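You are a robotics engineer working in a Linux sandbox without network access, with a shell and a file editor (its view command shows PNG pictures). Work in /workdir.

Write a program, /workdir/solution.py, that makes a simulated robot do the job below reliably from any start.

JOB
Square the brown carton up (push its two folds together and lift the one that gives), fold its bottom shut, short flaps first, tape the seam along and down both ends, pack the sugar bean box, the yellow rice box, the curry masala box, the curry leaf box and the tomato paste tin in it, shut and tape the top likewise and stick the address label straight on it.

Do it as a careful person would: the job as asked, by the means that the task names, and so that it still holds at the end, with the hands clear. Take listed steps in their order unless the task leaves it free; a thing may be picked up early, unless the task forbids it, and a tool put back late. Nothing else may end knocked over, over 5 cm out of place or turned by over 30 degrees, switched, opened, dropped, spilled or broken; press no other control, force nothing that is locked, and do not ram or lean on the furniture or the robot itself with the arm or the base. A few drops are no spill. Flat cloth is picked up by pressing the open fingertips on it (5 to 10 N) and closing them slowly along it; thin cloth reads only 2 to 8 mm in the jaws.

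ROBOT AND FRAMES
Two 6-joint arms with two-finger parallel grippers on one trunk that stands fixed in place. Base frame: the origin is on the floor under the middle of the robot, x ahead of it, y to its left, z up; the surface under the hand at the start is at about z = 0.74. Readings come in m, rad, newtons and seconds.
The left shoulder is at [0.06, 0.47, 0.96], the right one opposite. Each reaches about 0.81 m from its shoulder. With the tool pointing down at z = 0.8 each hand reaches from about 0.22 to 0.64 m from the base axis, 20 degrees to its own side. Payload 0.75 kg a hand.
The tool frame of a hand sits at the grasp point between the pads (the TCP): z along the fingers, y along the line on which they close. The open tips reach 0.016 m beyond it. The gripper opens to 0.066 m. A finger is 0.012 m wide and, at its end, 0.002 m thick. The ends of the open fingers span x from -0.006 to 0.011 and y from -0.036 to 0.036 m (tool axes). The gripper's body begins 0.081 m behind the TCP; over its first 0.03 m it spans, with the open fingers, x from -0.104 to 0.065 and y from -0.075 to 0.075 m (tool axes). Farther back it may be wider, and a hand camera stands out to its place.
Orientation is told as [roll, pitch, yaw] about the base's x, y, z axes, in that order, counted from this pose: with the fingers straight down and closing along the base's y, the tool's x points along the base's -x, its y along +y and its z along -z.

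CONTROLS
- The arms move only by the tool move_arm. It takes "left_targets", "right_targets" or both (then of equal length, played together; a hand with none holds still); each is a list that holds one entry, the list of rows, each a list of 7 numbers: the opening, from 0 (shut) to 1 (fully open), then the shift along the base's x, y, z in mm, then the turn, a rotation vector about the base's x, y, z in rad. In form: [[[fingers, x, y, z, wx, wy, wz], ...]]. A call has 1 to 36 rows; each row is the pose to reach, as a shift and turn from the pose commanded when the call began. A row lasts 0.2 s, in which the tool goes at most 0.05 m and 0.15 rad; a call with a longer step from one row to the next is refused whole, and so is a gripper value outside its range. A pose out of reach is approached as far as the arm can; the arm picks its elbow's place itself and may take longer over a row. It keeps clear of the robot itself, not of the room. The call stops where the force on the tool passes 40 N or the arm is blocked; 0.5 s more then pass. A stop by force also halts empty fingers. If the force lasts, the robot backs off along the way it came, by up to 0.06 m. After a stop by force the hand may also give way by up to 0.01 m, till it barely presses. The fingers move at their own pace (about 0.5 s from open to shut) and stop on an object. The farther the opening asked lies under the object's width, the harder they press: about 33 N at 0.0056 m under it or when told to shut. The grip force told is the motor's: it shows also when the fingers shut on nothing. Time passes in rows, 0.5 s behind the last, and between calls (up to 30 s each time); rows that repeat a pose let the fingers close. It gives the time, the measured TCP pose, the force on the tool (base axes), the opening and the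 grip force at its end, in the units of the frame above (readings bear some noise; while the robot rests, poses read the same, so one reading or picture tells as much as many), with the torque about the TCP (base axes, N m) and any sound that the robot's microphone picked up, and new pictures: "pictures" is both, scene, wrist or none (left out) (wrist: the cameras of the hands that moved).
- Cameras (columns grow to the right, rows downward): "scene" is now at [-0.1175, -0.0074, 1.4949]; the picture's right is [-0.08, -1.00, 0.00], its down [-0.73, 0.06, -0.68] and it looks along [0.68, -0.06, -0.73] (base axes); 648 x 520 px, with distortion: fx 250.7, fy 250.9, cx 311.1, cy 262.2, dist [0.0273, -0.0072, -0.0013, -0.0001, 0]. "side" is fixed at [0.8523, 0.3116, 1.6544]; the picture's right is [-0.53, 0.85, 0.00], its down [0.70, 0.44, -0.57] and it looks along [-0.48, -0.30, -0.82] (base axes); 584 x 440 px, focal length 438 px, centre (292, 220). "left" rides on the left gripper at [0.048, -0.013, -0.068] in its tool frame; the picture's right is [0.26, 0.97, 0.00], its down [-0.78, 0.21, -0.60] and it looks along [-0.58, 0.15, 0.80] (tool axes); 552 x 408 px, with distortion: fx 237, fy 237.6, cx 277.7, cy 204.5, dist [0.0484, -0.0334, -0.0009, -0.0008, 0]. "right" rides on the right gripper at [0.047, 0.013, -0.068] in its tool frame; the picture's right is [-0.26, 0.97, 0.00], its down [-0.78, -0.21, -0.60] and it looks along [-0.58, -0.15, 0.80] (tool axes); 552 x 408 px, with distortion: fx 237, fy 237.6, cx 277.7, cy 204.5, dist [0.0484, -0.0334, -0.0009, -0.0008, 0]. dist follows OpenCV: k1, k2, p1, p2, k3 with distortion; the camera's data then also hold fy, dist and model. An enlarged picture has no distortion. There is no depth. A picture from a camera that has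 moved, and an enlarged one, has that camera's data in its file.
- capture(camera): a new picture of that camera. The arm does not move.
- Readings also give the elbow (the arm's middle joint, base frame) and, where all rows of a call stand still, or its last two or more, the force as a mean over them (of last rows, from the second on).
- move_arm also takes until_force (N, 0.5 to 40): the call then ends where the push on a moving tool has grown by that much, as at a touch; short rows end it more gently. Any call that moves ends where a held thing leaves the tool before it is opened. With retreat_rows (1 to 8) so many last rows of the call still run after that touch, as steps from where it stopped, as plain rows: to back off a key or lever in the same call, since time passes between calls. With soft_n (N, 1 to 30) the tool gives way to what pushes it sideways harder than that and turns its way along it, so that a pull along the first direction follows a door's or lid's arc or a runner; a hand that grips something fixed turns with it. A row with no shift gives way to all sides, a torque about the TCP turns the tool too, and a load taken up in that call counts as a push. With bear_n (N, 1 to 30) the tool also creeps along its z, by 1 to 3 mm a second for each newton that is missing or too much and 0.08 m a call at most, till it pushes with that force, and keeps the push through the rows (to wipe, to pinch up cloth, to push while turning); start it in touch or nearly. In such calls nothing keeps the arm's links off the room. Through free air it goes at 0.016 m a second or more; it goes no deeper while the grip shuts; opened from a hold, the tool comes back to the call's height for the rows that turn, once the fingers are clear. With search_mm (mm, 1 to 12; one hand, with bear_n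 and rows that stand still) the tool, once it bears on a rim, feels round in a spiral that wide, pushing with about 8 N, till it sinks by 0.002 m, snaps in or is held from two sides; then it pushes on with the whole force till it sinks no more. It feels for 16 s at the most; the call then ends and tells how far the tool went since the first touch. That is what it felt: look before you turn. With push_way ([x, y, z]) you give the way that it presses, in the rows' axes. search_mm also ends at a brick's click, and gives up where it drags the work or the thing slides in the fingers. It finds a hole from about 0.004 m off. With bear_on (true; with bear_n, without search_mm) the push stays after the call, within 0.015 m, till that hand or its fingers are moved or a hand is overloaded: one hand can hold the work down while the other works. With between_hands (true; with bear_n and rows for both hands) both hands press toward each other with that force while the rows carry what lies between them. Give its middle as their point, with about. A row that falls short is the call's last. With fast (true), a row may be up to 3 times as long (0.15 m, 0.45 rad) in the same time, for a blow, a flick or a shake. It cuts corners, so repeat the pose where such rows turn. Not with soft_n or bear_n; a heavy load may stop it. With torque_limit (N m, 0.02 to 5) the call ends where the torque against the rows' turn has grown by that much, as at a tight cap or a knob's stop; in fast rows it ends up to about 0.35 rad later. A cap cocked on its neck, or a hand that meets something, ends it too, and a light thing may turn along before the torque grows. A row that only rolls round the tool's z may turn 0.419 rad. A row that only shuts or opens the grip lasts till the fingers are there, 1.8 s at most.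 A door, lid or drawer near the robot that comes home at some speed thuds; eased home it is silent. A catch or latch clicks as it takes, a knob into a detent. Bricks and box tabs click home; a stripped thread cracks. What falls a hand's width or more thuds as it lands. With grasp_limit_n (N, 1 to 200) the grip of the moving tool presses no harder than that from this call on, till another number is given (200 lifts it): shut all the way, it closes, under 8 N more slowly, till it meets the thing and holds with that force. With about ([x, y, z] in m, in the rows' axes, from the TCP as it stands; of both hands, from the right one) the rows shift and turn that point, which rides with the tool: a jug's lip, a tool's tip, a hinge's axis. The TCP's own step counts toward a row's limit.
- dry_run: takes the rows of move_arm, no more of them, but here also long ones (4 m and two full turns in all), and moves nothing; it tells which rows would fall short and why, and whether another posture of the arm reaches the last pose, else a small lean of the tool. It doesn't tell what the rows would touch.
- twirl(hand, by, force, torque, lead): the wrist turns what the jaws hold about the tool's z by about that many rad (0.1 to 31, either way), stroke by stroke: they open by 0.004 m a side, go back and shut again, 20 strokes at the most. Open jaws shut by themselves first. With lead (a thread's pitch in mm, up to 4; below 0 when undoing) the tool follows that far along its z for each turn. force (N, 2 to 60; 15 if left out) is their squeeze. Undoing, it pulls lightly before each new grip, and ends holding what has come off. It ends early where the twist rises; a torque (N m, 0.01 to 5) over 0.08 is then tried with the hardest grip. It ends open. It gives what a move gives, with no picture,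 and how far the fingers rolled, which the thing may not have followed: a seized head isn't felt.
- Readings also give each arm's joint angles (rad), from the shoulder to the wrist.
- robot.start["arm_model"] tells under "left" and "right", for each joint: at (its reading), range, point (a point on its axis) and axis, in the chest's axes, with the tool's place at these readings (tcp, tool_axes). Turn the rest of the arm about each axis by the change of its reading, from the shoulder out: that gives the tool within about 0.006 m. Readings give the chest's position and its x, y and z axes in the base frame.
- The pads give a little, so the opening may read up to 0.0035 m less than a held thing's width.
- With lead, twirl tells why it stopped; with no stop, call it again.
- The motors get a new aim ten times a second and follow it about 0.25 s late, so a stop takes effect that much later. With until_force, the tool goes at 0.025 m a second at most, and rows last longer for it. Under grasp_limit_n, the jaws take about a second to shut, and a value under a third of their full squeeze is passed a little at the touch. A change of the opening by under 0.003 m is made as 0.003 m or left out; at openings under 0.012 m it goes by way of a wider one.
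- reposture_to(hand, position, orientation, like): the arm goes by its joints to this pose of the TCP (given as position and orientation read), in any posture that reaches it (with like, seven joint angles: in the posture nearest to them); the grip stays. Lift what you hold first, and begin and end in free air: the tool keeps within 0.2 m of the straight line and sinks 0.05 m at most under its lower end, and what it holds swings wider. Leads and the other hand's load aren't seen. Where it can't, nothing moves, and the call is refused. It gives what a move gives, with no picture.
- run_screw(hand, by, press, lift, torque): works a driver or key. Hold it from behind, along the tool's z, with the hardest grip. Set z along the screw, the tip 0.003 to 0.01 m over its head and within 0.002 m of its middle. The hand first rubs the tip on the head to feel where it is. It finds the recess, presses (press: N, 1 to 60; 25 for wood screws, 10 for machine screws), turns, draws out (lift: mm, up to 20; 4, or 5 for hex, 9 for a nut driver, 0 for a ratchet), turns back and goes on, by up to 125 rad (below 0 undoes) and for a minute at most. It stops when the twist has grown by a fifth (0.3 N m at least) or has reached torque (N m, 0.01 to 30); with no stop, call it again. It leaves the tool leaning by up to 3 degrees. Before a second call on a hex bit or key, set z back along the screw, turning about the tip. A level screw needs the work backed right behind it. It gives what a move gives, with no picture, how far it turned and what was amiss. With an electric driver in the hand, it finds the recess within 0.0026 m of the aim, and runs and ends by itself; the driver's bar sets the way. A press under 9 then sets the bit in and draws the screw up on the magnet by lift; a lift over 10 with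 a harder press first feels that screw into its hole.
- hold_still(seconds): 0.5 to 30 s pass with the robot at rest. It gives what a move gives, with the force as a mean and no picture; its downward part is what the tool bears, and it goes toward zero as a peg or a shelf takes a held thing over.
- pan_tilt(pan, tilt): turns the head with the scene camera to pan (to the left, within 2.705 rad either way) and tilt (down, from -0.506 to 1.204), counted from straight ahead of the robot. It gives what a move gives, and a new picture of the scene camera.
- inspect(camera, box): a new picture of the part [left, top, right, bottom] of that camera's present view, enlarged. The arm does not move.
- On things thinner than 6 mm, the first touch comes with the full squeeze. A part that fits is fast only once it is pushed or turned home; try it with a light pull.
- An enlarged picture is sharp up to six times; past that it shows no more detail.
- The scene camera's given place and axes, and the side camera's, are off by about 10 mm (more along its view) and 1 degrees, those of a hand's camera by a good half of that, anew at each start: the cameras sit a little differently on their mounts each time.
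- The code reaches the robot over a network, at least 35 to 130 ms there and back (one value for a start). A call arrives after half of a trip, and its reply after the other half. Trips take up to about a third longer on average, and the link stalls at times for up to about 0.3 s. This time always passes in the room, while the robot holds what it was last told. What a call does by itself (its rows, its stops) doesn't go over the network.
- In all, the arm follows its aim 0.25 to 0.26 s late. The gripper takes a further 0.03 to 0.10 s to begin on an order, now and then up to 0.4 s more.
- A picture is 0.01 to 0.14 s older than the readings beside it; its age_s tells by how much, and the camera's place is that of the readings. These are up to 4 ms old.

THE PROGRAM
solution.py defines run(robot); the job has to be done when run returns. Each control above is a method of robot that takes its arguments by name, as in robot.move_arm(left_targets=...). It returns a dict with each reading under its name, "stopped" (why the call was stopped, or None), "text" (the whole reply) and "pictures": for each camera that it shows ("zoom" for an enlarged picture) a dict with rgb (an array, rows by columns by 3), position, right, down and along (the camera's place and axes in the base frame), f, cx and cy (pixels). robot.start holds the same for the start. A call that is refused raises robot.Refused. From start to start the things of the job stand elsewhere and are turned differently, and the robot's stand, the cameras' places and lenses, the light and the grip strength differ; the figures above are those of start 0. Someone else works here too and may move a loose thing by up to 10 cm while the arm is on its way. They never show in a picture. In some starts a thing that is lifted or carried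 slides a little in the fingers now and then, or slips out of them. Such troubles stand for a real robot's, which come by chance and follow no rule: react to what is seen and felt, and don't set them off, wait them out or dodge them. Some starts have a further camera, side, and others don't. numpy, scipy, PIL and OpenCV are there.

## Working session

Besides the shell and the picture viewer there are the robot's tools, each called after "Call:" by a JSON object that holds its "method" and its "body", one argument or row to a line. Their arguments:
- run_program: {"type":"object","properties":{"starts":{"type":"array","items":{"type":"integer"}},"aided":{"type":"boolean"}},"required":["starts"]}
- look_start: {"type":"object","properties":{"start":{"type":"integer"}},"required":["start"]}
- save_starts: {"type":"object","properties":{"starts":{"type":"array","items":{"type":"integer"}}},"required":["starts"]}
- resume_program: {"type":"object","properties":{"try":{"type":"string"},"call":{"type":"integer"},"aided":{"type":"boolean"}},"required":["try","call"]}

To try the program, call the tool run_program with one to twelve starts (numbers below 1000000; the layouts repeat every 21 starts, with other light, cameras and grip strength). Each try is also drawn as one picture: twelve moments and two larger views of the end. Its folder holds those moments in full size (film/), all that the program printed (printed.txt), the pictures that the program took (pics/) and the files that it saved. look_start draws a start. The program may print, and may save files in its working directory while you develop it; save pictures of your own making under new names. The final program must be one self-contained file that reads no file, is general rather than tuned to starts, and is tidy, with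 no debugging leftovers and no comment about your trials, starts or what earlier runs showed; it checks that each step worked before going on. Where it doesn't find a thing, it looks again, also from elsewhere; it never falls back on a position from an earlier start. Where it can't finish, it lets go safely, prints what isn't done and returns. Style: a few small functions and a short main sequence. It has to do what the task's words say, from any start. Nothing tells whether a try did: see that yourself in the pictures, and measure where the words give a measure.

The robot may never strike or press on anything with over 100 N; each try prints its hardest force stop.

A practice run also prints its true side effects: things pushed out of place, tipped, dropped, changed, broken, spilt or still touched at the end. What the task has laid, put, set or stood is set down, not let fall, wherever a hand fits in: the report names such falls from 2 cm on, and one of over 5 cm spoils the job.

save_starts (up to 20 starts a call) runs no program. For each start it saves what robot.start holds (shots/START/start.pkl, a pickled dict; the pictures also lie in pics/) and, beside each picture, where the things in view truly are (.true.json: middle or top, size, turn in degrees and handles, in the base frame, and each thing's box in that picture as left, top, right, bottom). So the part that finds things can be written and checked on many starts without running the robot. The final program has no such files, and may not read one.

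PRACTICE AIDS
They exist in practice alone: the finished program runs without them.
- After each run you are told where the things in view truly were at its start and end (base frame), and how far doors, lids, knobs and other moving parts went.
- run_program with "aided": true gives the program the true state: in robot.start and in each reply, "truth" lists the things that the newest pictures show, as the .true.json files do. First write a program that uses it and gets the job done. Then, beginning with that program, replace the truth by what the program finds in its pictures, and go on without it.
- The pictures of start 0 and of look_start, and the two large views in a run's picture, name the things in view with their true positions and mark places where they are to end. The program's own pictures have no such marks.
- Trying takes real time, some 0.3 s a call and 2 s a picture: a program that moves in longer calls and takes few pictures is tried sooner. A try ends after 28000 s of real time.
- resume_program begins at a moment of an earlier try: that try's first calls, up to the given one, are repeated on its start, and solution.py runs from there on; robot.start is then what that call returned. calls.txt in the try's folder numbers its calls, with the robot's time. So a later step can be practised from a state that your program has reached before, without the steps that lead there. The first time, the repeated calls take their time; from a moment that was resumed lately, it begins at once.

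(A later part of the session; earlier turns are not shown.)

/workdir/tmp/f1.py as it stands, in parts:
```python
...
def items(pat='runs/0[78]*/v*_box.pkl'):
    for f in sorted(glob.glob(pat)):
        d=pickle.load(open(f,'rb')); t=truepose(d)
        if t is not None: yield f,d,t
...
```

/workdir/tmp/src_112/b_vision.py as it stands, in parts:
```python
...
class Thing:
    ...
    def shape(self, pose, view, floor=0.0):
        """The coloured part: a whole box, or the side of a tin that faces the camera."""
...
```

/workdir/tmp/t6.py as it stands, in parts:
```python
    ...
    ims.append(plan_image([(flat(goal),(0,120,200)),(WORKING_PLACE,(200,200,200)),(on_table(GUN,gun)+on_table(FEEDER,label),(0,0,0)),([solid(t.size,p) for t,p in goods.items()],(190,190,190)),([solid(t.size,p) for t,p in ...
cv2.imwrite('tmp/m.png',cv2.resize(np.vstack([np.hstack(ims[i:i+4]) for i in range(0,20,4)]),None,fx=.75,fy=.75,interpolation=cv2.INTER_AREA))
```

View /workdir/runs/120_start138/film.png

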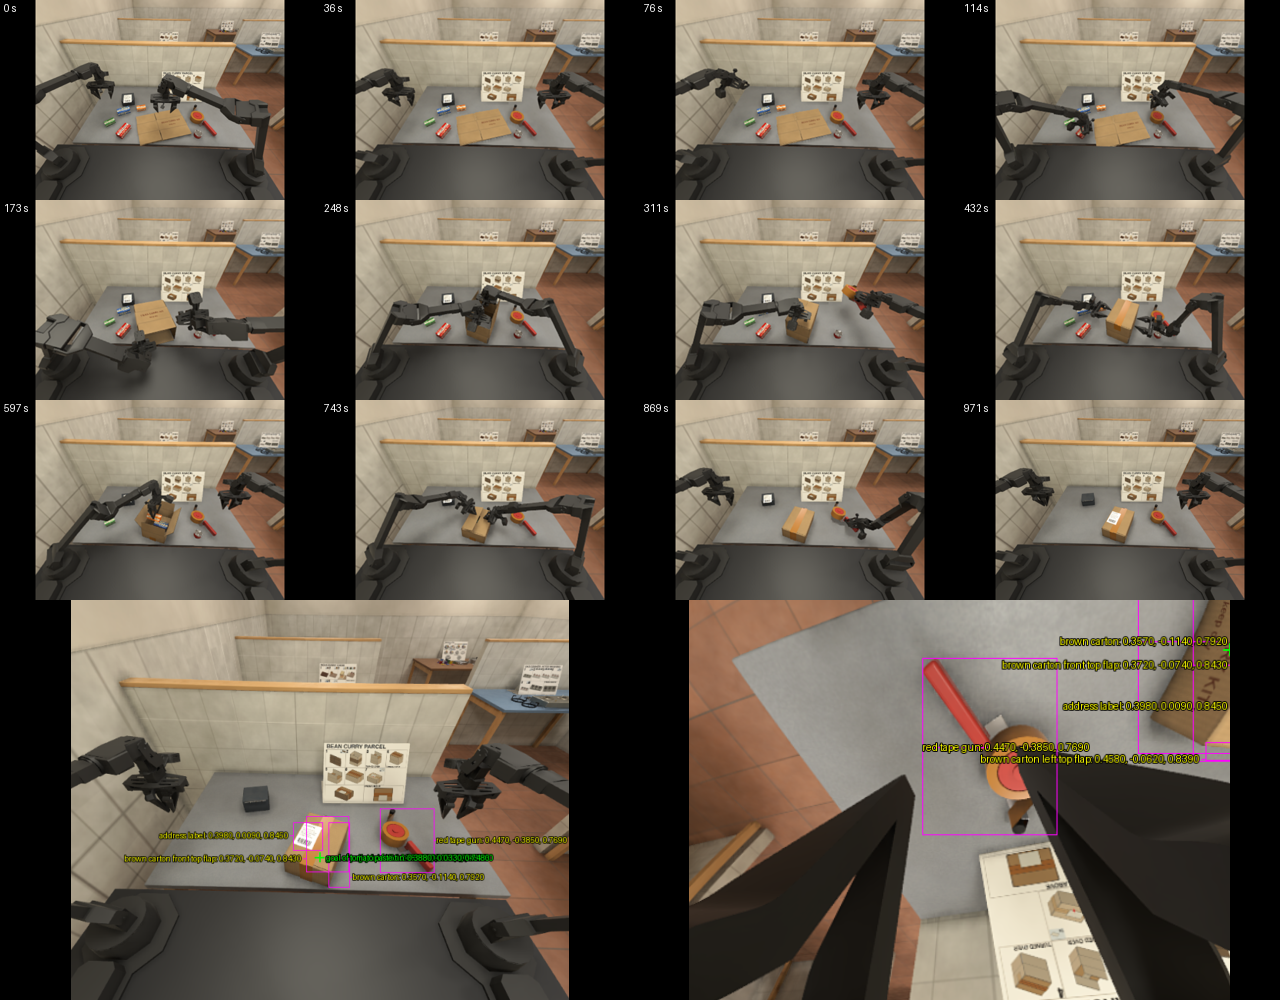

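```bash
cd /workdir && ls runs/120_start138/pics | grep png | tail -12; cat runs/120_start138/printed.txt; python3 - <<'E'
import cv2,numpy as np,glob
rows=[]
for s in range(136,148):
    fs=sorted(glob.glob(f'runs/120_start{s}/pics/*zoom*.png'))
    print(s,[f.split('/')[-1] for f in fs[-5:]])
E
```

```text
503_zoom.png
507_zoom.png
557_zoom.png
558_zoom.png
560_right.png
562_zoom.png
563_zoom.png
565_left.png
585_right.png
604_zoom.png
605_zoom.png
606_zoom.png
The carton is packed, taped and labelled.
136 ['735_zoom.png', '736_zoom.png', '737_zoom.png', '738_zoom.png', '750_zoom.png']
137 ['684_zoom.png', '688_zoom.png', '712_zoom.png', '727_zoom.png', '745_zoom.png']
138 ['562_zoom.png', '563_zoom.png', '604_zoom.png', '605_zoom.png', '606_zoom.png']
139 ['585_zoom.png', '586_zoom.png', '623_zoom.png', '624_zoom.png', '625_zoom.png']
140 ['610_zoom.png', '611_zoom.png', '645_zoom.png', '646_zoom.png', '647_zoom.png']
141 ['707_zoom.png', '708_zoom.png', '748_zoom.png', '752_zoom.png', '753_zoom.png']
142 ['652_zoom.png', '691_zoom.png', '692_zoom.png', '693_zoom.png', '705_zoom.png']
143 ['580_zoom.png', '581_zoom.png', '613_zoom.png', '614_zoom.png', '615_zoom.png']
144 ['585_zoom.png', '586_zoom.png', '621_zoom.png', '622_zoom.png', '623_zoom.png']
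145 ['589_zoom.png', '590_zoom.png', '629_zoom.png', '630_zoom.png', '631_zoom.png']
146 ['595_zoom.png', '596_zoom.png', '631_zoom.png', '632_zoom.png', '633_zoom.png']
147 ['446_zoom.png', '454_zoom.png', '459_zoom.png', '507_zoom.png', '508_zoom.png']
```

```bash
cd /workdir && python3 - <<'E'
import cv2,numpy as np,glob
pick={136:'737',138:'605',139:'624',140:'646',141:'752',142:'692',143:'614',144:'622',145:'630',146:'632'}
ims=[]
for s,n in pick.items():
    im=cv2.imread(f'runs/120_start{s}/pics/{n}_zoom.png'); k=min(400/im.shape[1],400/im.shape[0]); im=cv2.resize(im,None,fx=k,fy=k,interpolation=cv2.INTER_AREA)
    g=np.clip(110/max(im.mean(),1),1,1.8); im=np.clip(255*(im/255.)**(1/g**.8),0,255).astype(np.uint8)
    c=np.zeros((400,400,3),np.uint8); c[:im.shape[0],:im.shape[1]]=im; cv2.putText(c,str(s),(3,16),0,.6,(0,255,255),2); ims.append(c)
while len(ims)%4: ims.append(np.zeros((400,400,3),np.uint8))
cv2.imwrite('tmp/m.png',np.vstack([np.hstack(ims[i:i+4]) for i in range(0,len(ims),4)]))
E
```

```text
(no output)
```

View /workdir/tmp/m.png

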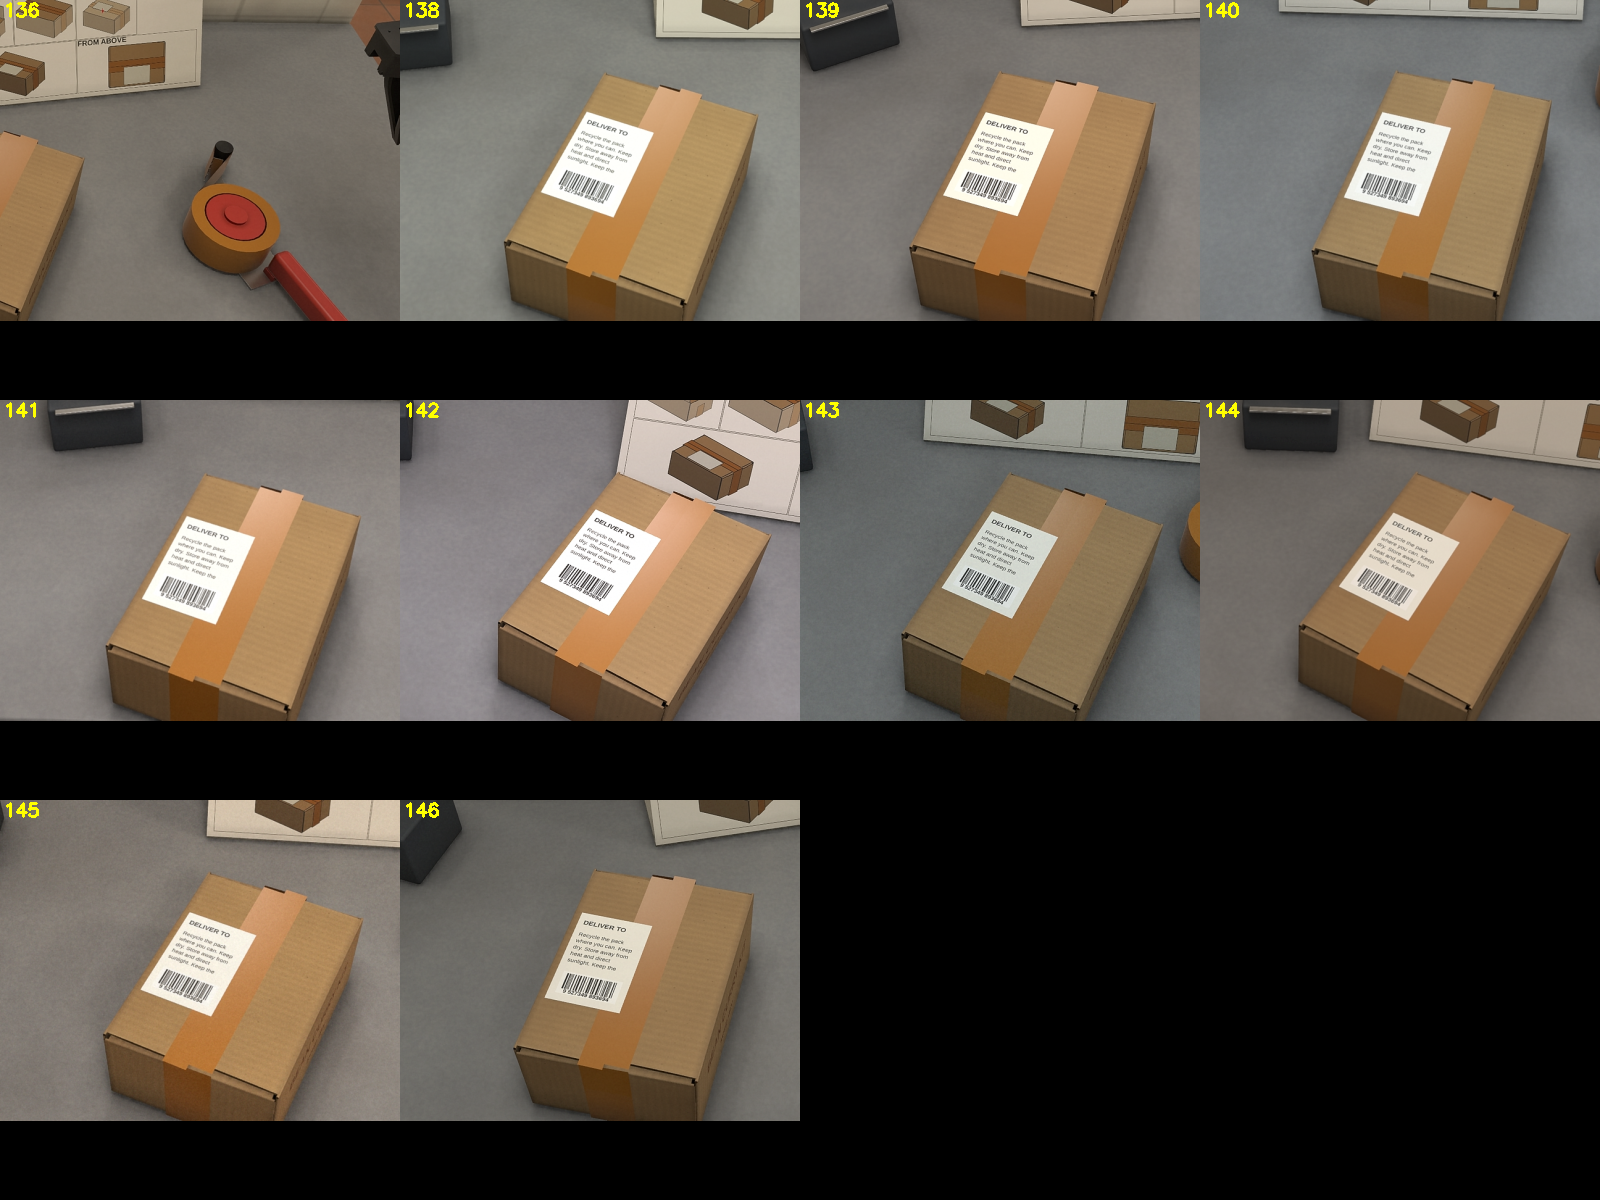

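```bash
cd /workdir && python3 mont.py 120_start136 '735_zoom,736_zoom' 2 400; cat tmp/passes.py; cat tmp/pre.py; cat x.sh; grep -n "def dbg_roll" -A12 src/z_dbg.py; sed -n 1,400p runs/121_start147/log.txt | cut -c1-150 | grep -n -E "^ +[0-9]+ \(|tape|pin|held|gun" | cut -c1-150 | head -150
```

```text
/workdir/runs/120_start136 2
import re,glob,sys
rows=[]
for f in sorted(glob.glob('runs/*/log.txt'),key=lambda f:int(f.split('/')[1][:3])):
    if int(f.split('/')[1][:3])<int(sys.argv[1]): continue
    cur=None; stage='B'
    for l in open(f):
        if 'checkpoint' in l and 'packing' in l: stage='T'
        m=re.match(r'\s+(\d+) \((.*?)\) \[(.*?)\] \[(.*?)\] (r*)',l)
        if m:
            pt=tuple(float(a) for a in m[2].split(',')); lag=[float(a) for a in m[3].split()]; F=[float(a) for a in m[4].split()]
            if pt[0]==0.24: cur=dict(f=f.split('/')[1],stage=stage,pts=[]); rows.append(cur)
            if cur is not None and 'end' not in cur: cur['pts'].append((pt,lag,F,m[5]))
        elif cur is not None and l.startswith('tape 1 ') and 'end' not in cur:
            cur['end']=eval(l[7:]); 
for r in rows:
    if 'end' not in r: continue
    P={p[0][:2]:p for p in r['pts']}
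    def s(k):
        if k not in P: return '-'
        p=P[k]; return f'{1000*k[0]+p[1][0]:.0f},{p[1][1]:.0f},{1000*k[1]+p[1][2]:.0f}{p[3]}'
    ok=r['end'][2]>.08
    if len(sys.argv)>2 and ok and sys.argv[2]=='bad': continue
    print(r['f'][:3]+r['f'][9:].rjust(4),r['stage'],'ok ' if ok else 'BAD',*[s(k).ljust(12) for k in ((.24,-.011),(.256,-.002),(.27,-.004),(.248,-.016),(.226,-.018),(.226,-.035))],r['end'][0])
def enter(robot,ck,gunfile,prev,pt,n):
    job,done=load(robot,ck); JOB[0]=job; rig,gun=job.rig,job.gun; rig.n=n
    d=pickle.load(open('/workdir/runs/'+gunfile,'rb')); gun.origin,gun.axes=d['origin'],d['axes']
    box=Box(job.carton,RIMS[upturned]); a=rig.right; a.grip=0; a.load=(4.0,gun.origin+gun.axes@vec(0.11,0.005,0))
    q0=joints_for(1,*gun.upright(box,*prev),a.q); q=joints_for(1,*gun.upright(box,*pt),a.q)
    a.aim_at(q); a.way=np.clip((q-q0)/.0015,-1,1); a.trim=np.zeros(6); a.sent=a.command(q,a.way); a.adrift=False
    rig.left.resume_from_reading(); dbg_roll(gun,box,pt)
    return job,rig,gun,box
def ripped(rig):
    r='rip' in rig.sounds; rig.sounds=''; return r
#!/bin/bash
# x.sh tmp/exp.py : dev build with an experiment's own run()
cd /workdir; (cat src/[a-z]_*.py; echo "SNAP=1"; cat $1) > solution.py && python3 -m py_compile solution.py
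73:def dbg_roll(gun,box,pt):
74-    B=np.array([box.m,box.w,Z]); r=gun.arm; rig=gun.rig; rips='r'*' '.join(re.findall('heard.*',rig.last['text'])).count('rip'); more=[np.degrees(B@rotvec(r.R@r.aim_R.T)).round(1)]
75-    if SNAP>1:
76-        rig.snap(); l=rig.left; more+=[*[(t['centre'],t['yaw'],t['tilt']) for t in rig.last.get('truth',[]) if t['name']=='brown carton'],'L',((l.p-l.aim_p)*1000).round(1),l.force]
77-    log(' ',rig.n,tuple(round(float(a),3) for a in pt),(B@(r.p+r.R@(gun.origin+gun.axes@ROLLER)-box.at(pt[0]-.122,0,pt[1]+.0025))*1000).round(),(B@r.force).round(),rips,*more)
78-def dbg_tape(job,shape):
79-    box=Box(job.carton,RIMS[shape]); v=job.eyes.scene(box.top,.2); job.rig.keep(v,'tape',x=job.carton,rim=RIMS[shape]); cv2.imwrite(f'tape{job.rig.n:03d}.png',unfold(v,box))
80-def dbg_wall(v,box,end):
81-    A,B=np.meshgrid(np.arange(-.09,.09,.001),np.arange(.02,-.11,-.001)); P=box.top-end*A[...,None]*box.w+np.minimum(B,0)[...,None]*Z+end*(.122-np.maximum(B,0))[...,None]*box.m
82-    im=sample(v.rgb,v.project(P)); im=np.clip(im*130/np.median(im[30:100]),0,255).astype(np.uint8)[...,::-1].copy(); im[20::10,:6]=255; im[20,::3]=(0,255,0); cv2.imwrite(f'wall{CUR[0].n:03d}{"nf"[end<0]}.png',im)
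83-def dbg_held(rig,arm,thing,held=None):
84-    if held is not None: DBG['held']=held.mean(0)
85-    if SNAP and rig.robot.start.get('truth'):
3:gun lies [ 0.3677 -0.4268  0.3391] 1 home [ 0.3677 -0.4268  0.3391]
4:[62] gun [[0.437, -0.388, 0.769], 19.0, 0]
53:[169] pinch l p[0.24  0.071 0.866] dp[-1  1  2] dR[ 0.4 -0.3 -0.2] f[ 0 -5 -1] w0.0023 q[ 1.5  0.5  1.8 -1.1  1.2  2.3]
54:[169] pinch r p[ 0.271 -0.17   0.863] dp[0 2 0] dR[ 0.4  0.2 -0.2] f[-2 -1  2] w0.0023 q[ 1.4  0.3  2.4 -1.5  0.9  2.5]
63:[187] pinch l p[0.307 0.1   0.991] dp[-1  0  1] dR[-0.2 -0.3 -0.2] f[ 1 -2  0] w0.0023 q[ 0.9  0.4  1.2  0.2  1.7 -2.2]
64:[187] pinch r p[ 0.314 -0.143  0.99 ] dp[2 1 0] dR[ 0.1 -0.3  0.2] f[-2 -4  0] w0.0023 q[ 1.   0.1  1.7 -0.3  1.2  1.1]
73:[201] held fbf=-2 kw=92 lbf=143 ltf=0 lw=88 rbf=156 rtf=0 rw=88 ([0.349, -0.138, 0.876], -22.0, 90)
82:[213] held fbf=85 ftf=1 kbf=81 kw=92 lbf=90 lw=88 rbf=96 rw=88 ([0.354, -0.141, 0.876], -21.0, 90)
92:held [0.6 0.1 0.1] 0.51
94:gun lies [ 0.3676 -0.4267  0.3389] 1 home [ 0.3677 -0.4268  0.3391]
95:gun at hand [ 0.3676 -0.4267  0.3389] [ 0.3674 -0.4262  0.3334] 0.92
96:[231] gun [[0.437, -0.388, 0.769], 19.0, 0]
97:[235] pinch r p[ 0.407 -0.413  0.762] dp[ 2  1 -1] dR[-0.4 -0.4  0.4] f[ 0 -1  0] w0.022 q[ 0.   0.5  2.6 -0.4 -0.7 -3. ]
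98:gun [4.4 0.7 1. ] [-0.  -1.7 -0. ] 0.34
99:gun [ 1.   0.1 -0.7] [-0.1  1.  -0.3] 0.66
100:  244 (-0.016, -0.04, 3.0) [  1.  -1. -15.] [-10.  12.   1.]  [0.9 0.7 0.2]
101:  245 (0.016, -0.04, 3.0, 0.004) [-19.  -5. -12.] [-14.   9.  -1.] r [ 1.3 -1.5  0. ]
102:  246 (0.016, -0.04, 3.0, 0.004) [-17.  -4. -12.] [-14.  10.   1.]  [ 1.4 -1.8  0.2]
103:  247 (0.016, -0.012, 3.0, 0.004) [-15.  -4.  -3.] [  2.  -9. -11.] r [ 0.6 -2.1  0.5]
104:  248 (0.017, -0.0, 4.0) [-16.  -7.  -9.] [-5.  1. -7.]  [ 1.3 -1.4  0. ]
105:  249 (0.007, 0.019, 8.0) [  3.  -1. -10.] [ 1. -1. -9.]  [ 0.9  0.9 -0.4]
106:  250 (0.018, -0.011, 10.0, -0.006, 3.3) [-9. -2. 19.] [-7.  8. 11.] r [-2.2 -2.   0.1]
107:  251 (0.08, -0.011, 10.0, -0.006, 3.3) [-9.  1. 19.] [-2.  2.  9.] r [-2.6 -2.1  0.4]
109:  256 (0.08, -0.011, 10.0, -0.006, 3.3) [-5. -1. 19.] [-1. -1.  4.]  [-2.3 -1.4 -0. ]
110:  257 (0.16, -0.011, 15.0, -0.006, 3.3) [-9.  1. 18.] [-2.  6. 11.] rr [-2.4 -1.6  0.3]
111:  258 (0.24, -0.011, 25.0, -0.006, 2.5) [-12.  -3.  17.] [-2. -3.  5.] rr [-1.3 -2.3  1. ]
112:[260] pin l p[ 0.437 -0.014  0.945] dp[-5 -8 29] dR[-3.1 -0.2  0.4] f[ 2 -2 27] w0.0661 q[0.8 0.8 0.8 0.3 1.3 2. ]
114:  261 (0.256, -0.002, 25.0) [1. 1. 2.] [ 1.  6. -1.] r [-0.4 -0.   0. ]
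115:  262 (0.27, -0.004, 30.0) [1. 0. 2.] [-3. -8. -8.]  [-0.5  0.4 -0.1]
116:  263 (0.274, -0.008, 45.0) [2. 2. 2.] [-3. -4. -5.]  [-0.8  0.6 -0.1]
117:  264 (0.266, -0.016, 58.0) [ 1. -2. -2.] [-1. -1. -2.]  [-0.1  0.6 -0.1]
118:  265 (0.248, -0.016, 58.0) [  6.  -1. -11.] [ 7.  8. -4.]  [0.5 0.4 0.2]
119:  266 (0.226, -0.018, 58.0) [ 16.   1. -14.] [11.  8. -4.] r [-0.3  1.8  0.5]
120:  267 (0.226, -0.035, 58.0) [15.  2. -4.] [ 7.  0. -1.] r [-1.2  2.1  0.5]
121:  268 (0.226, -0.058, 57.0) [15.  2. -4.] [ 7.  0. -2.]  [-1.5  2.   0.4]
122:  269 (0.228, -0.058, 50.0) [ 12.   3. -10.] [ 9.  8. -4.]  [-0.5  0.9  0.5]
123:  270 (0.231, -0.058, 44.0) [14.  4. -6.] [ 7.  3. -5.]  [-0.6  0.6  0.9]
124:  271 (0.234, -0.058, 38.0) [17.  6. -4.] [ 6.  1. -4.]  [-0.9  1.2  0.7]
125:  272 (0.238, -0.058, 32.0) [18.  7. -0.] [ 7.  3. -4.]  [-1.3  1.5  0.4]
126:[272] pinned l p[ 0.437 -0.014  0.945] dp[-5 -8 29] dR[-3.2 -0.5  0.5] f[-8  8 17] w0.0661 q[0.8 0.8 0.8 0.3 1.3 2. ]
128:  273 (0.29, -0.045, 35.0) [-0. -0.  1.] [-4. -7. -7.]  [-0.2  0.1 -0. ]
130:  274 (0.31, 0.03, 50.0) [ 1. -0.  2.] [-6. -8. -7.]  [-0.4  0.2 -0.2]
132:[283] gun [[0.437, -0.388, 0.771], 18.0, 4]
137:tape 1 [0.27, 0.32, 0.34, 0.31, 0.31, 0.33, 0.06]
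138:tape -1 [0.3, 0.26, 0.28, 0.27, 0.25, 0.24, -0.0]
139:checkpoint 292 shutting and taping the bottom 469 cpu 15
```

View /workdir/tmp/m.png

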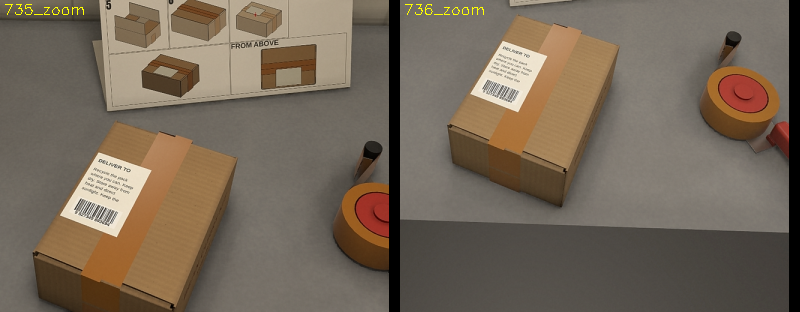

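```bash
cd /workdir && python3 tmp/passes.py 85 | cut -c1-130; grep -n -E "^ +2[0-9][0-9] \(|pin|^gun \[|tape" runs/113_start131/log.txt | cut -c1-140 | head -40
```

```text
085  48 B ok  229,2,8rr    253,-1,4     269,2,0      253,2,-19    239,5,-23    240,5,-40rr  0.22
086  65 B ok  226,-1,5rr   257,2,5r     272,1,-5     256,2,-17    242,4,-22r   241,3,-41r   0.37
086  65 T ok  229,3,6rr    256,3,2      270,3,-3     253,3,-16    239,5,-21    239,4,-41r   0.27
086  68 B ok  226,-3,5rr   257,2,3r     273,3,-3     256,0,-21    241,1,-27r   239,2,-44r   0.26
086  68 T ok  232,4,5rrr   259,3,0      272,2,-4     252,1,-19    241,2,-24r   240,2,-42r   0.22
086  63 B ok  227,-1,4rr   253,2,5r     271,-2,-6    255,0,-19    238,0,-24    236,0,-43r   0.19
086  63 T ok  228,4,6rr    255,3,3      269,2,-3     251,3,-13    238,5,-19    238,5,-39r   0.3
086  61 B ok  223,-4,5rr   255,3,3r     271,-0,-5    255,0,-17    243,2,-23r   241,3,-42r   0.27
086  61 T ok  229,2,6rr    256,1,1      272,2,-6     250,-0,-17   243,3,-23r   241,2,-38r   0.29
086  57 B ok  235,0,3rrr   259,1,5      272,-1,-3    260,2,-19    244,2,-24r   243,2,-43r   0.26
086  64 B ok  226,-2,5rr   256,0,3r     271,1,-4     256,2,-18r   243,3,-23r   242,3,-42r   0.39
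086  64 T ok  230,3,5rr    256,-1,0     270,-0,-5    252,0,-16    243,3,-21r   241,3,-41r   0.32
086  46 B ok  224,-0,7rr   255,4,4r     272,2,-4     255,3,-17    241,5,-21r   241,5,-41r   0.24
086  46 T ok  226,6,9rr    257,5,8      270,2,-3     253,2,-16    242,2,-20r   241,1,-40r   0.26
086  59 B ok  226,1,5rr    257,1,1r     271,-0,-6    256,2,-19    242,2,-23r   241,4,-42r   0.36
086  59 T ok  230,3,5rrr   256,1,1      271,2,-5     251,1,-17    242,4,-22r   241,4,-41r   0.27
090  48 B ok  224,-1,6rr   258,4,6      269,2,0      254,2,-15    237,4,-19    237,4,-40r   0.26
091  73 B ok  228,-2,3rr   253,3,3r     272,2,-4     253,0,-22    236,1,-27    235,3,-41r   0.23
091  73 T ok  229,4,6rrr   258,3,2      271,2,-4     249,-1,-19   236,2,-24r   236,2,-42rr  0.29
091  87 B ok  227,1,5rr    253,3,5r     274,2,-5     255,1,-21    239,3,-26    235,3,-41r   0.29
091  87 T ok  230,5,6rr    257,0,2      271,2,-4     250,1,-18    243,4,-23r   241,3,-41r   0.29
091  79 B ok  227,-1,6rr   250,4,5r     271,2,-4     256,2,-23    234,3,-26    229,2,-38    0.08
091  79 T ok  234,4,6rr    259,4,6      273,2,-3     251,0,-19    242,1,-23r   241,2,-40r   0.21
091  83 B ok  231,-2,5rr   257,2,2r     273,1,0      255,1,-21    242,2,-25r   240,2,-37r   0.42
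091  83 T ok  231,2,5rr    259,1,-1     270,1,-4     251,-1,-18   242,1,-23r   240,2,-42r   0.32
091  80 B ok  227,-0,5rr   249,6,5r     271,4,0      254,2,-23    228,3,-27    222,3,-36    0.39
091  80 T ok  231,2,5rr    259,2,1      272,1,-5     254,-0,-23   242,2,-29r   242,2,-43r   0.28
091  74 B ok  225,-1,6rr   251,-1,6r    271,-2,-6    254,0,-20    233,1,-24    231,0,-40r   0.39
091  74 T ok  228,3,6rr    256,2,3      269,2,-1     250,0,-16    238,3,-21    236,4,-38r   0.22
091  78 B ok  226,-0,5rrr  249,3,6r     270,0,-4     257,0,-25    239,1,-29    238,2,-42    0.41
091  78 T ok  231,1,5rr    257,-0,2     271,1,-3     256,1,-20    245,4,-26r   244,4,-41r   0.35
091  71 B ok  232,1,6rr    259,5,3r     276,2,-4     256,2,-21    240,3,-27    238,4,-39r   0.35
091  71 T ok  232,5,6rr    257,4,3      271,3,-2     254,4,-19    242,5,-23r   241,5,-39r   0.24
091  69 B ok  227,-2,6rr   255,4,5r     271,4,-3     253,1,-19    231,2,-24    228,2,-38    0.08
091  69 T ok  230,2,5rrr   257,2,2      271,-1,-6    250,-0,-18   239,2,-23    238,-0,-43rr 0.23
091  77 B ok  225,-5,4rr   251,-3,4r    271,-4,-7    255,-3,-23   238,-2,-27   236,-3,-44r  0.36
091  77 T ok  229,6,6rrr   257,2,1      272,3,-3     250,1,-18r   243,5,-23r   242,5,-41r   0.32
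092  97 B ok  224,-2,5rr   256,3,4r     272,2,-5     256,1,-20    242,2,-24r   241,3,-43r   0.42
092  97 T ok  229,4,7rr    255,0,4      271,3,-2     253,1,-17    242,3,-22r   241,3,-41r   0.29
092  93 B ok  230,-1,6rr   256,1,1      272,0,-3     249,-0,-25r  240,1,-31    239,1,-42r   0.22
092  95 B ok  227,-2,4rr   255,2,4r     270,1,-3     253,1,-18    233,3,-23    231,2,-40r   0.38
092  95 T ok  231,2,4rrr   257,1,2      270,0,-4     250,-0,-16   237,1,-23    236,3,-41rr  0.21
092  94 B ok  226,0,4rr    257,7,3r     273,6,1      254,4,-20    239,6,-25    238,6,-39    0.26
092  94 T ok  231,4,4rrr   257,3,1      271,3,-4     250,1,-15    236,4,-21    235,5,-41r   0.29
092  91 B ok  226,-3,3rr   257,1,3r     272,1,-6     252,2,-17    237,3,-23    237,2,-41r   0.19
092  91 T ok  232,3,3rrr   257,2,2      271,-0,-6    250,1,-16    237,3,-22    237,3,-42r   0.25
092  89 B ok  231,-4,5rr   256,-1,2     271,-4,-3    252,-1,-19   237,0,-24    236,0,-40r   0.23
092  89 T ok  229,2,3rr    257,3,1      270,-1,-6    249,1,-19r   236,1,-23    235,2,-41r   0.18
092  92 B BAD 229,2,2rr    257,2,2      273,6,0      252,5,-13    243,8,-19    242,9,-37    0.1
092  92 B ok  226,0,5rr    257,4,2r     271,-0,-5    255,1,-19    242,4,-24r   242,3,-43r   0.29
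092  92 T ok  229,4,6rrr   258,3,1      271,3,-6     251,2,-18    244,4,-21r   241,4,-42r   0.22
092 101 B ok  226,0,4rr    257,1,3r     273,-1,-5    254,0,-17    235,1,-21    231,1,-41r   0.37
092 101 T ok  232,3,5rrr   258,1,2      270,1,-5     250,1,-18    237,2,-21    236,3,-40r   0.29
092  88 B ok  226,1,8rr    255,4,7r     268,1,-5     255,4,-15    238,6,-19    238,6,-40r   0.26
092  88 T ok  228,4,6rr    258,4,6      270,2,-3     252,3,-15    239,4,-19    239,5,-39r   0.28
092 100 B ok  227,-2,4rr   257,1,2r     272,-1,-7    256,1,-18    235,2,-23    230,1,-42    0.01
092 100 T ok  232,5,5rr    256,4,4      270,4,-1     252,5,-12r   239,8,-16    238,8,-37r   0.23
092  90 B ok  222,-1,10rr  254,3,7r     268,-1,-3    250,2,-16    235,4,-21    234,4,-37r   0.36
092  90 T ok  228,5,9rr    257,4,7      272,2,-4     252,1,-20r   242,3,-23    241,2,-42rr  0.23
092  96 B ok  228,-2,6rr   258,4,4r     273,3,-2     254,3,-24    241,2,-29r   241,3,-40r   0.29
092  96 T ok  229,2,6rr    256,1,4      271,1,-5     254,-1,-21   241,1,-25r   242,2,-39r   0.33
096 105 B ok  226,1,6rr    256,7,6r     270,5,-4     258,6,-16    242,6,-19r   239,6,-40r   0.28
096 105 T ok  231,2,5rrr   259,3,4      270,1,-6     254,2,-16    242,4,-21r   241,3,-42r   0.3
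096 102 B ok  227,-4,1rr   256,3,1r     271,-0,-5    251,1,-21    235,3,-26    235,3,-42r   0.27
096 102 T ok  233,-2,3rr   258,-0,1     271,-1,-4    253,-1,-23   242,0,-27r   240,2,-39r   0.19
096 103 B BAD 232,-2,5rr   258,2,3      273,1,0      258,0,-23    244,2,-28    243,3,-40    0.09
096 103 B ok  228,-1,6rr   259,3,4r     273,4,0      256,1,-21    244,5,-25r   241,4,-41r   0.39
096 103 T ok  231,4,6rrr   258,-0,1     273,-0,-5    251,-1,-17   244,3,-20r   241,3,-40r   0.29
107 130 B ok  224,0,6rr    255,5,5r     271,6,-1     255,7,-17    237,6,-20    237,8,-38r   0.29
107 130 T ok  229,3,5rr    256,0,3      269,0,-4     254,2,-17    243,3,-23r   243,4,-40rr  0.29
107 118 B ok  225,-3,5rr   255,1,5r     269,1,-3     254,1,-15    241,3,-20r   239,4,-38r   0.41
107 118 T ok  228,2,4rr    257,2,3      270,-0,-6    252,-0,-17   239,2,-22    239,2,-41r   0.3
107 113 B ok  227,-0,4rr   256,3,1r     271,0,-6     253,1,-25    238,3,-31r   237,3,-44    0.33
107 113 T ok  232,2,4rrr   257,0,0      272,-0,-4    251,-0,-19   238,3,-23    237,2,-41r   0.23
107 120 B BAD 227,-3,2rr   259,2,1r     271,0,-6     250,1,-14    220,1,-17    218,1,-38    0.04
107 120 B ok  225,-4,3rr   255,1,3r     271,-2,-7    257,2,-19    242,2,-23r   241,3,-44r   0.3
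107 120 T ok  230,4,4rrr   256,2,1      271,1,-8     254,1,-16    242,2,-21r   240,1,-44r   0.35
107 114 B ok  230,3,9rr    258,4,6      273,3,0      254,2,-17    244,5,-23r   243,4,-37r   0.26
107 114 T ok  231,2,10rr   254,-0,3     270,-0,1     251,-1,-27   241,-1,-32r  241,3,-36    0.3
107 119 B ok  229,1,6rr    257,3,3r     270,2,-2     257,3,-16    242,3,-21r   241,4,-40r   0.31
107 119 T ok  230,2,4rr    258,2,2      272,1,-5     251,1,-16    238,2,-21    237,2,-42r   0.31
107 115 B ok  229,-3,5rr   260,1,2      272,-4,-7    252,0,-19    238,3,-25    237,2,-41r   0.09
107 123 B ok  229,0,6rr    256,4,4      272,1,-4     254,1,-20    240,3,-25    239,3,-41r   0.23
107 123 T ok  231,4,6rr    259,1,-1     272,2,-4     249,-2,-24   242,0,-29r   241,2,-41r   0.22
107 126 B ok  225,-4,6rr   252,-1,6r    270,-1,-2    254,-1,-18   232,-1,-23   228,-2,-38r  0.27
107 126 T ok  229,1,6rrr   257,1,4      271,-1,-3    253,0,-17    242,2,-21r   241,1,-37r   0.3
107 117 B ok  227,-1,5rr   257,2,4r     271,-1,-4    254,1,-18    242,2,-23r   240,2,-44r   0.39
107 117 T ok  230,4,6rr    259,3,2      271,0,-6     250,-1,-17   239,2,-22    238,1,-40r   0.3
107 112 B ok  230,-0,5rr   257,3,3r     272,-0,-8    255,1,-19    240,3,-23    239,3,-44r   0.27
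107 112 T ok  231,4,4rrr   258,3,1      271,3,-4     252,2,-16    239,4,-22    239,3,-43r   0.26
107 116 B ok  225,-3,6rr   255,-1,2r    271,-7,-10   253,-3,-21   237,-0,-28   236,0,-44r   0.39
107 116 T ok  233,2,7rr    258,-2,2     272,1,-1     251,-2,-20   243,1,-24r   243,2,-39r   0.23
108 120 B BAD 225,-6,4rr   255,-1,6     271,-4,-9    251,-3,-17   218,-2,-20   216,-3,-40   0.03
108 120 B ok  227,-1,5rr   253,0,6r     273,1,-4     258,0,-19    242,1,-24r   241,1,-44r   0.29
113 128 B ok  228,-1,6rr   259,0,4r     272,1,-5     255,-1,-21   243,1,-27    241,-1,-42r  0.3
113 128 T ok  234,4,6rr    258,0,1      273,1,-5     252,0,-24    244,3,-26r   243,3,-41r   0.28
113 131 B BAD 224,-3,4rr   257,2,1r     271,3,-3     254,2,-19    244,4,-25    243,4,-40    0.09
113 131 B ok  227,-2,4rr   254,2,1r     270,2,-1     253,2,-19    242,4,-25r   241,5,-41r   0.21
113 131 T ok  234,2,2rr    257,-0,-6    271,1,-2     248,-2,-23   238,1,-27    237,2,-41r   0.22
121 147 B ok  228,-3,6rr   257,1,0r     271,0,-2     254,-1,-27   242,1,-32r   241,2,-39r   0.27
122 137 B ok  226,-1,6rr   258,3,3r     269,0,-1     257,3,-18    244,5,-24r   243,5,-40r   0.25
34:[124] pinch l p[0.326 0.166 0.857] dp[ 0 -1  0] dR[-0.1  0.2  0. ] f[-1  4  3] w0.0022 q[ 1.3  0.5  2.3 -1.7  1.1  2.7]
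35:[124] pinch r p[ 0.31  -0.077  0.859] dp[ 0 -1  1] dR[0.3 0.  0. ] f[1 4 0] w0.0024 q[ 1.4  0.6  1.8 -1.4  1.2  2.5]
42:[144] pinch l p[0.372 0.094 0.991] dp[0 0 1] dR[-0.2 -0.2 -0.2] f[ 7 -5  0] w0.0022 q[ 0.8  0.5  1.   0.1  1.7 -2.3]
43:[144] pinch r p[ 0.371 -0.149  0.99 ] dp[0 0 0] dR[ 0.   0.2 -0.2] f[-3 -4  0] w0.0024 q[ 0.9  0.2  1.6 -0.2  1.2  1. ]
67:[194] pinch r p[ 0.397 -0.427  0.765] dp[ 4 -1  2] dR[-0.8 -0.8  0.2] f[-2  0 -1] w0.0222 q[-0.1  0.4  2.6 -0.8 -0.7 -2.9]
68:gun [4.  1.  2.8] [-0.1 -2.3 -0.1] 0.39
69:gun [-0.2  0.  -0.8] [-0.   0.6 -0.1] 0.8
71:  203 (-0.016, -0.04, 3.0) [-1.  0. -2.] [-10.  11.   0.]  [ 0.3  0.2 -0. ]
72:  204 (0.016, -0.04, 3.0, 0.004) [-20.  -3.  -1.] [-12.   9.   0.] r [ 0.6 -2.2 -0.1]
74:  206 (0.016, -0.012, 3.0, 0.004) [-19.  -2.  -0.] [ 2. -9. -9.] r [ 0.5 -2.  -0.1]
76:  208 (0.013, -0.003, 4.0) [-10.  -2.   4.] [-3.  0. -6.]  [ 0.1 -1.2 -0.4]
77:  209 (0.007, 0.018, 8.0) [ 1. -0.  2.] [-1.  1. -7.]  [ 0.3  0.3 -0.2]
78:  210 (0.018, -0.011, 10.0, -0.006, 3.3) [-6. -3. 18.] [-7.  7.  7.] r [-1.6 -1.5 -0.1]
79:  211 (0.08, -0.011, 10.0, -0.006, 3.3) [-6. -1. 18.] [-5.  8.  6.] rr [-1.8 -1.2 -0. ]
81:  216 (0.08, -0.011, 10.0, -0.006, 3.3) [-4. -1. 18.] [-2.  5.  3.]  [-1.8 -1.1 -0.3]
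82:  217 (0.16, -0.011, 15.0, -0.006, 3.3) [-6. -0. 17.] [-2.  5.  3.] rr [-1.9 -1.   0.1]
83:  218 (0.24, -0.011, 25.0, -0.006, 2.5) [-16.  -3.  15.] [-2. -5.  4.] rr [-0.8 -2.5  0.4]
85:[221] pin l p[ 0.43  -0.01   0.946] dp[-4 -9 30] dR[-3.2 -0.3  0.4] f[ 1 -1 25] w0.066 q[0.8 0.7 0.9 0.3 1.2 2. ]
87:  223 (0.256, -0.002, 25.0) [1. 2. 3.] [ 1.  9. -2.] r [-0.5  0.3 -0.6]
89:  225 (0.27, -0.004, 30.0) [1. 3. 1.] [-3. -7. -7.]  [-0.5  0.5 -0.7]
90:  226 (0.274, -0.008, 45.0) [2. 2. 2.] [-4. -7. -5.]  [-1.   0.6 -1. ]
91:  227 (0.266, -0.016, 58.0) [ 1. -2. -3.] [-2. -3. -3.]  [-0.2  0.2 -0.8]
93:  229 (0.248, -0.016, 58.0) [ 6.  2. -3.] [ 7.  7. -5.]  [-0.9  1.  -0.5]
94:  230 (0.226, -0.018, 58.0) [18.  4. -7.] [12.  8. -4.]  [-1.8  2.5 -0.1]
96:  232 (0.226, -0.035, 58.0) [17.  4. -5.] [ 8.  1. -2.]  [-1.9  2.5  0.1]
97:  233 (0.226, -0.058, 57.0) [17.  6. -5.] [ 7. -0. -1.]  [-2.   2.1  0. ]
98:  234 (0.228, -0.058, 50.0) [14.  4. -5.] [ 9.  8. -5.]  [-1.8  2.2 -0.8]
100:  235 (0.231, -0.058, 44.0) [13.  6. -2.] [ 7.  2. -6.]  [-1.7  1.7 -0.3]
101:  236 (0.234, -0.058, 38.0) [12.  8.  3.] [ 6.  0. -6.]  [-1.6  1.7 -0.5]
102:  237 (0.238, -0.058, 32.0) [11. 10.  7.] [ 5.  2. -6.]  [-1.8  1.4 -0.4]
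103:[237] pinned l p[ 0.431 -0.011  0.946] dp[-4 -9 30] dR[-3.4 -0.4  0.5] f[-3  3 22] w0.0658 q[0.8 0.7 0.9 0.3 1.2 2. ]
105:  239 (0.29, -0.045, 35.0) [3. 3. 3.] [-4. -6. -7.]  [-0.7  0.6 -0.8]
106:  240 (0.31, 0.03, 50.0) [2. 1. 2.] [-6. -8. -7.]  [-0.9  0.7 -0.6]
111:tape 1 [0.09, -0.01, 0.01, 0.0, -0.0, -0.01, -0.01]
112:tape -1 [0.3, 0.28, 0.28, 0.21, 0.01, -0.0, -0.0]
113:[259] TROUBLE the tape does not run down both ends tape_shut:1721 check_tape:1688
126:[289] pinch r p[ 0.39  -0.422  0.764] dp[ 3 -1  1] dR[-0.4 -0.2  0.3] f[-2  1  0] w0.0222 q[-0.1  0.4  2.6 -0.7 -0.7 -2.9]
127:gun [4.6 0.9 2.4] [-0.  -1.8 -0.1] 0.38
128:gun [ 0.4  0.  -0.4] [ 0.   0.6 -0. ] 0.75
129:  297 (-0.016, -0.04, 3.0) [-0. -2. -7.] [-10.  11.  -0.]  [0.9 0.4 0.1]
```

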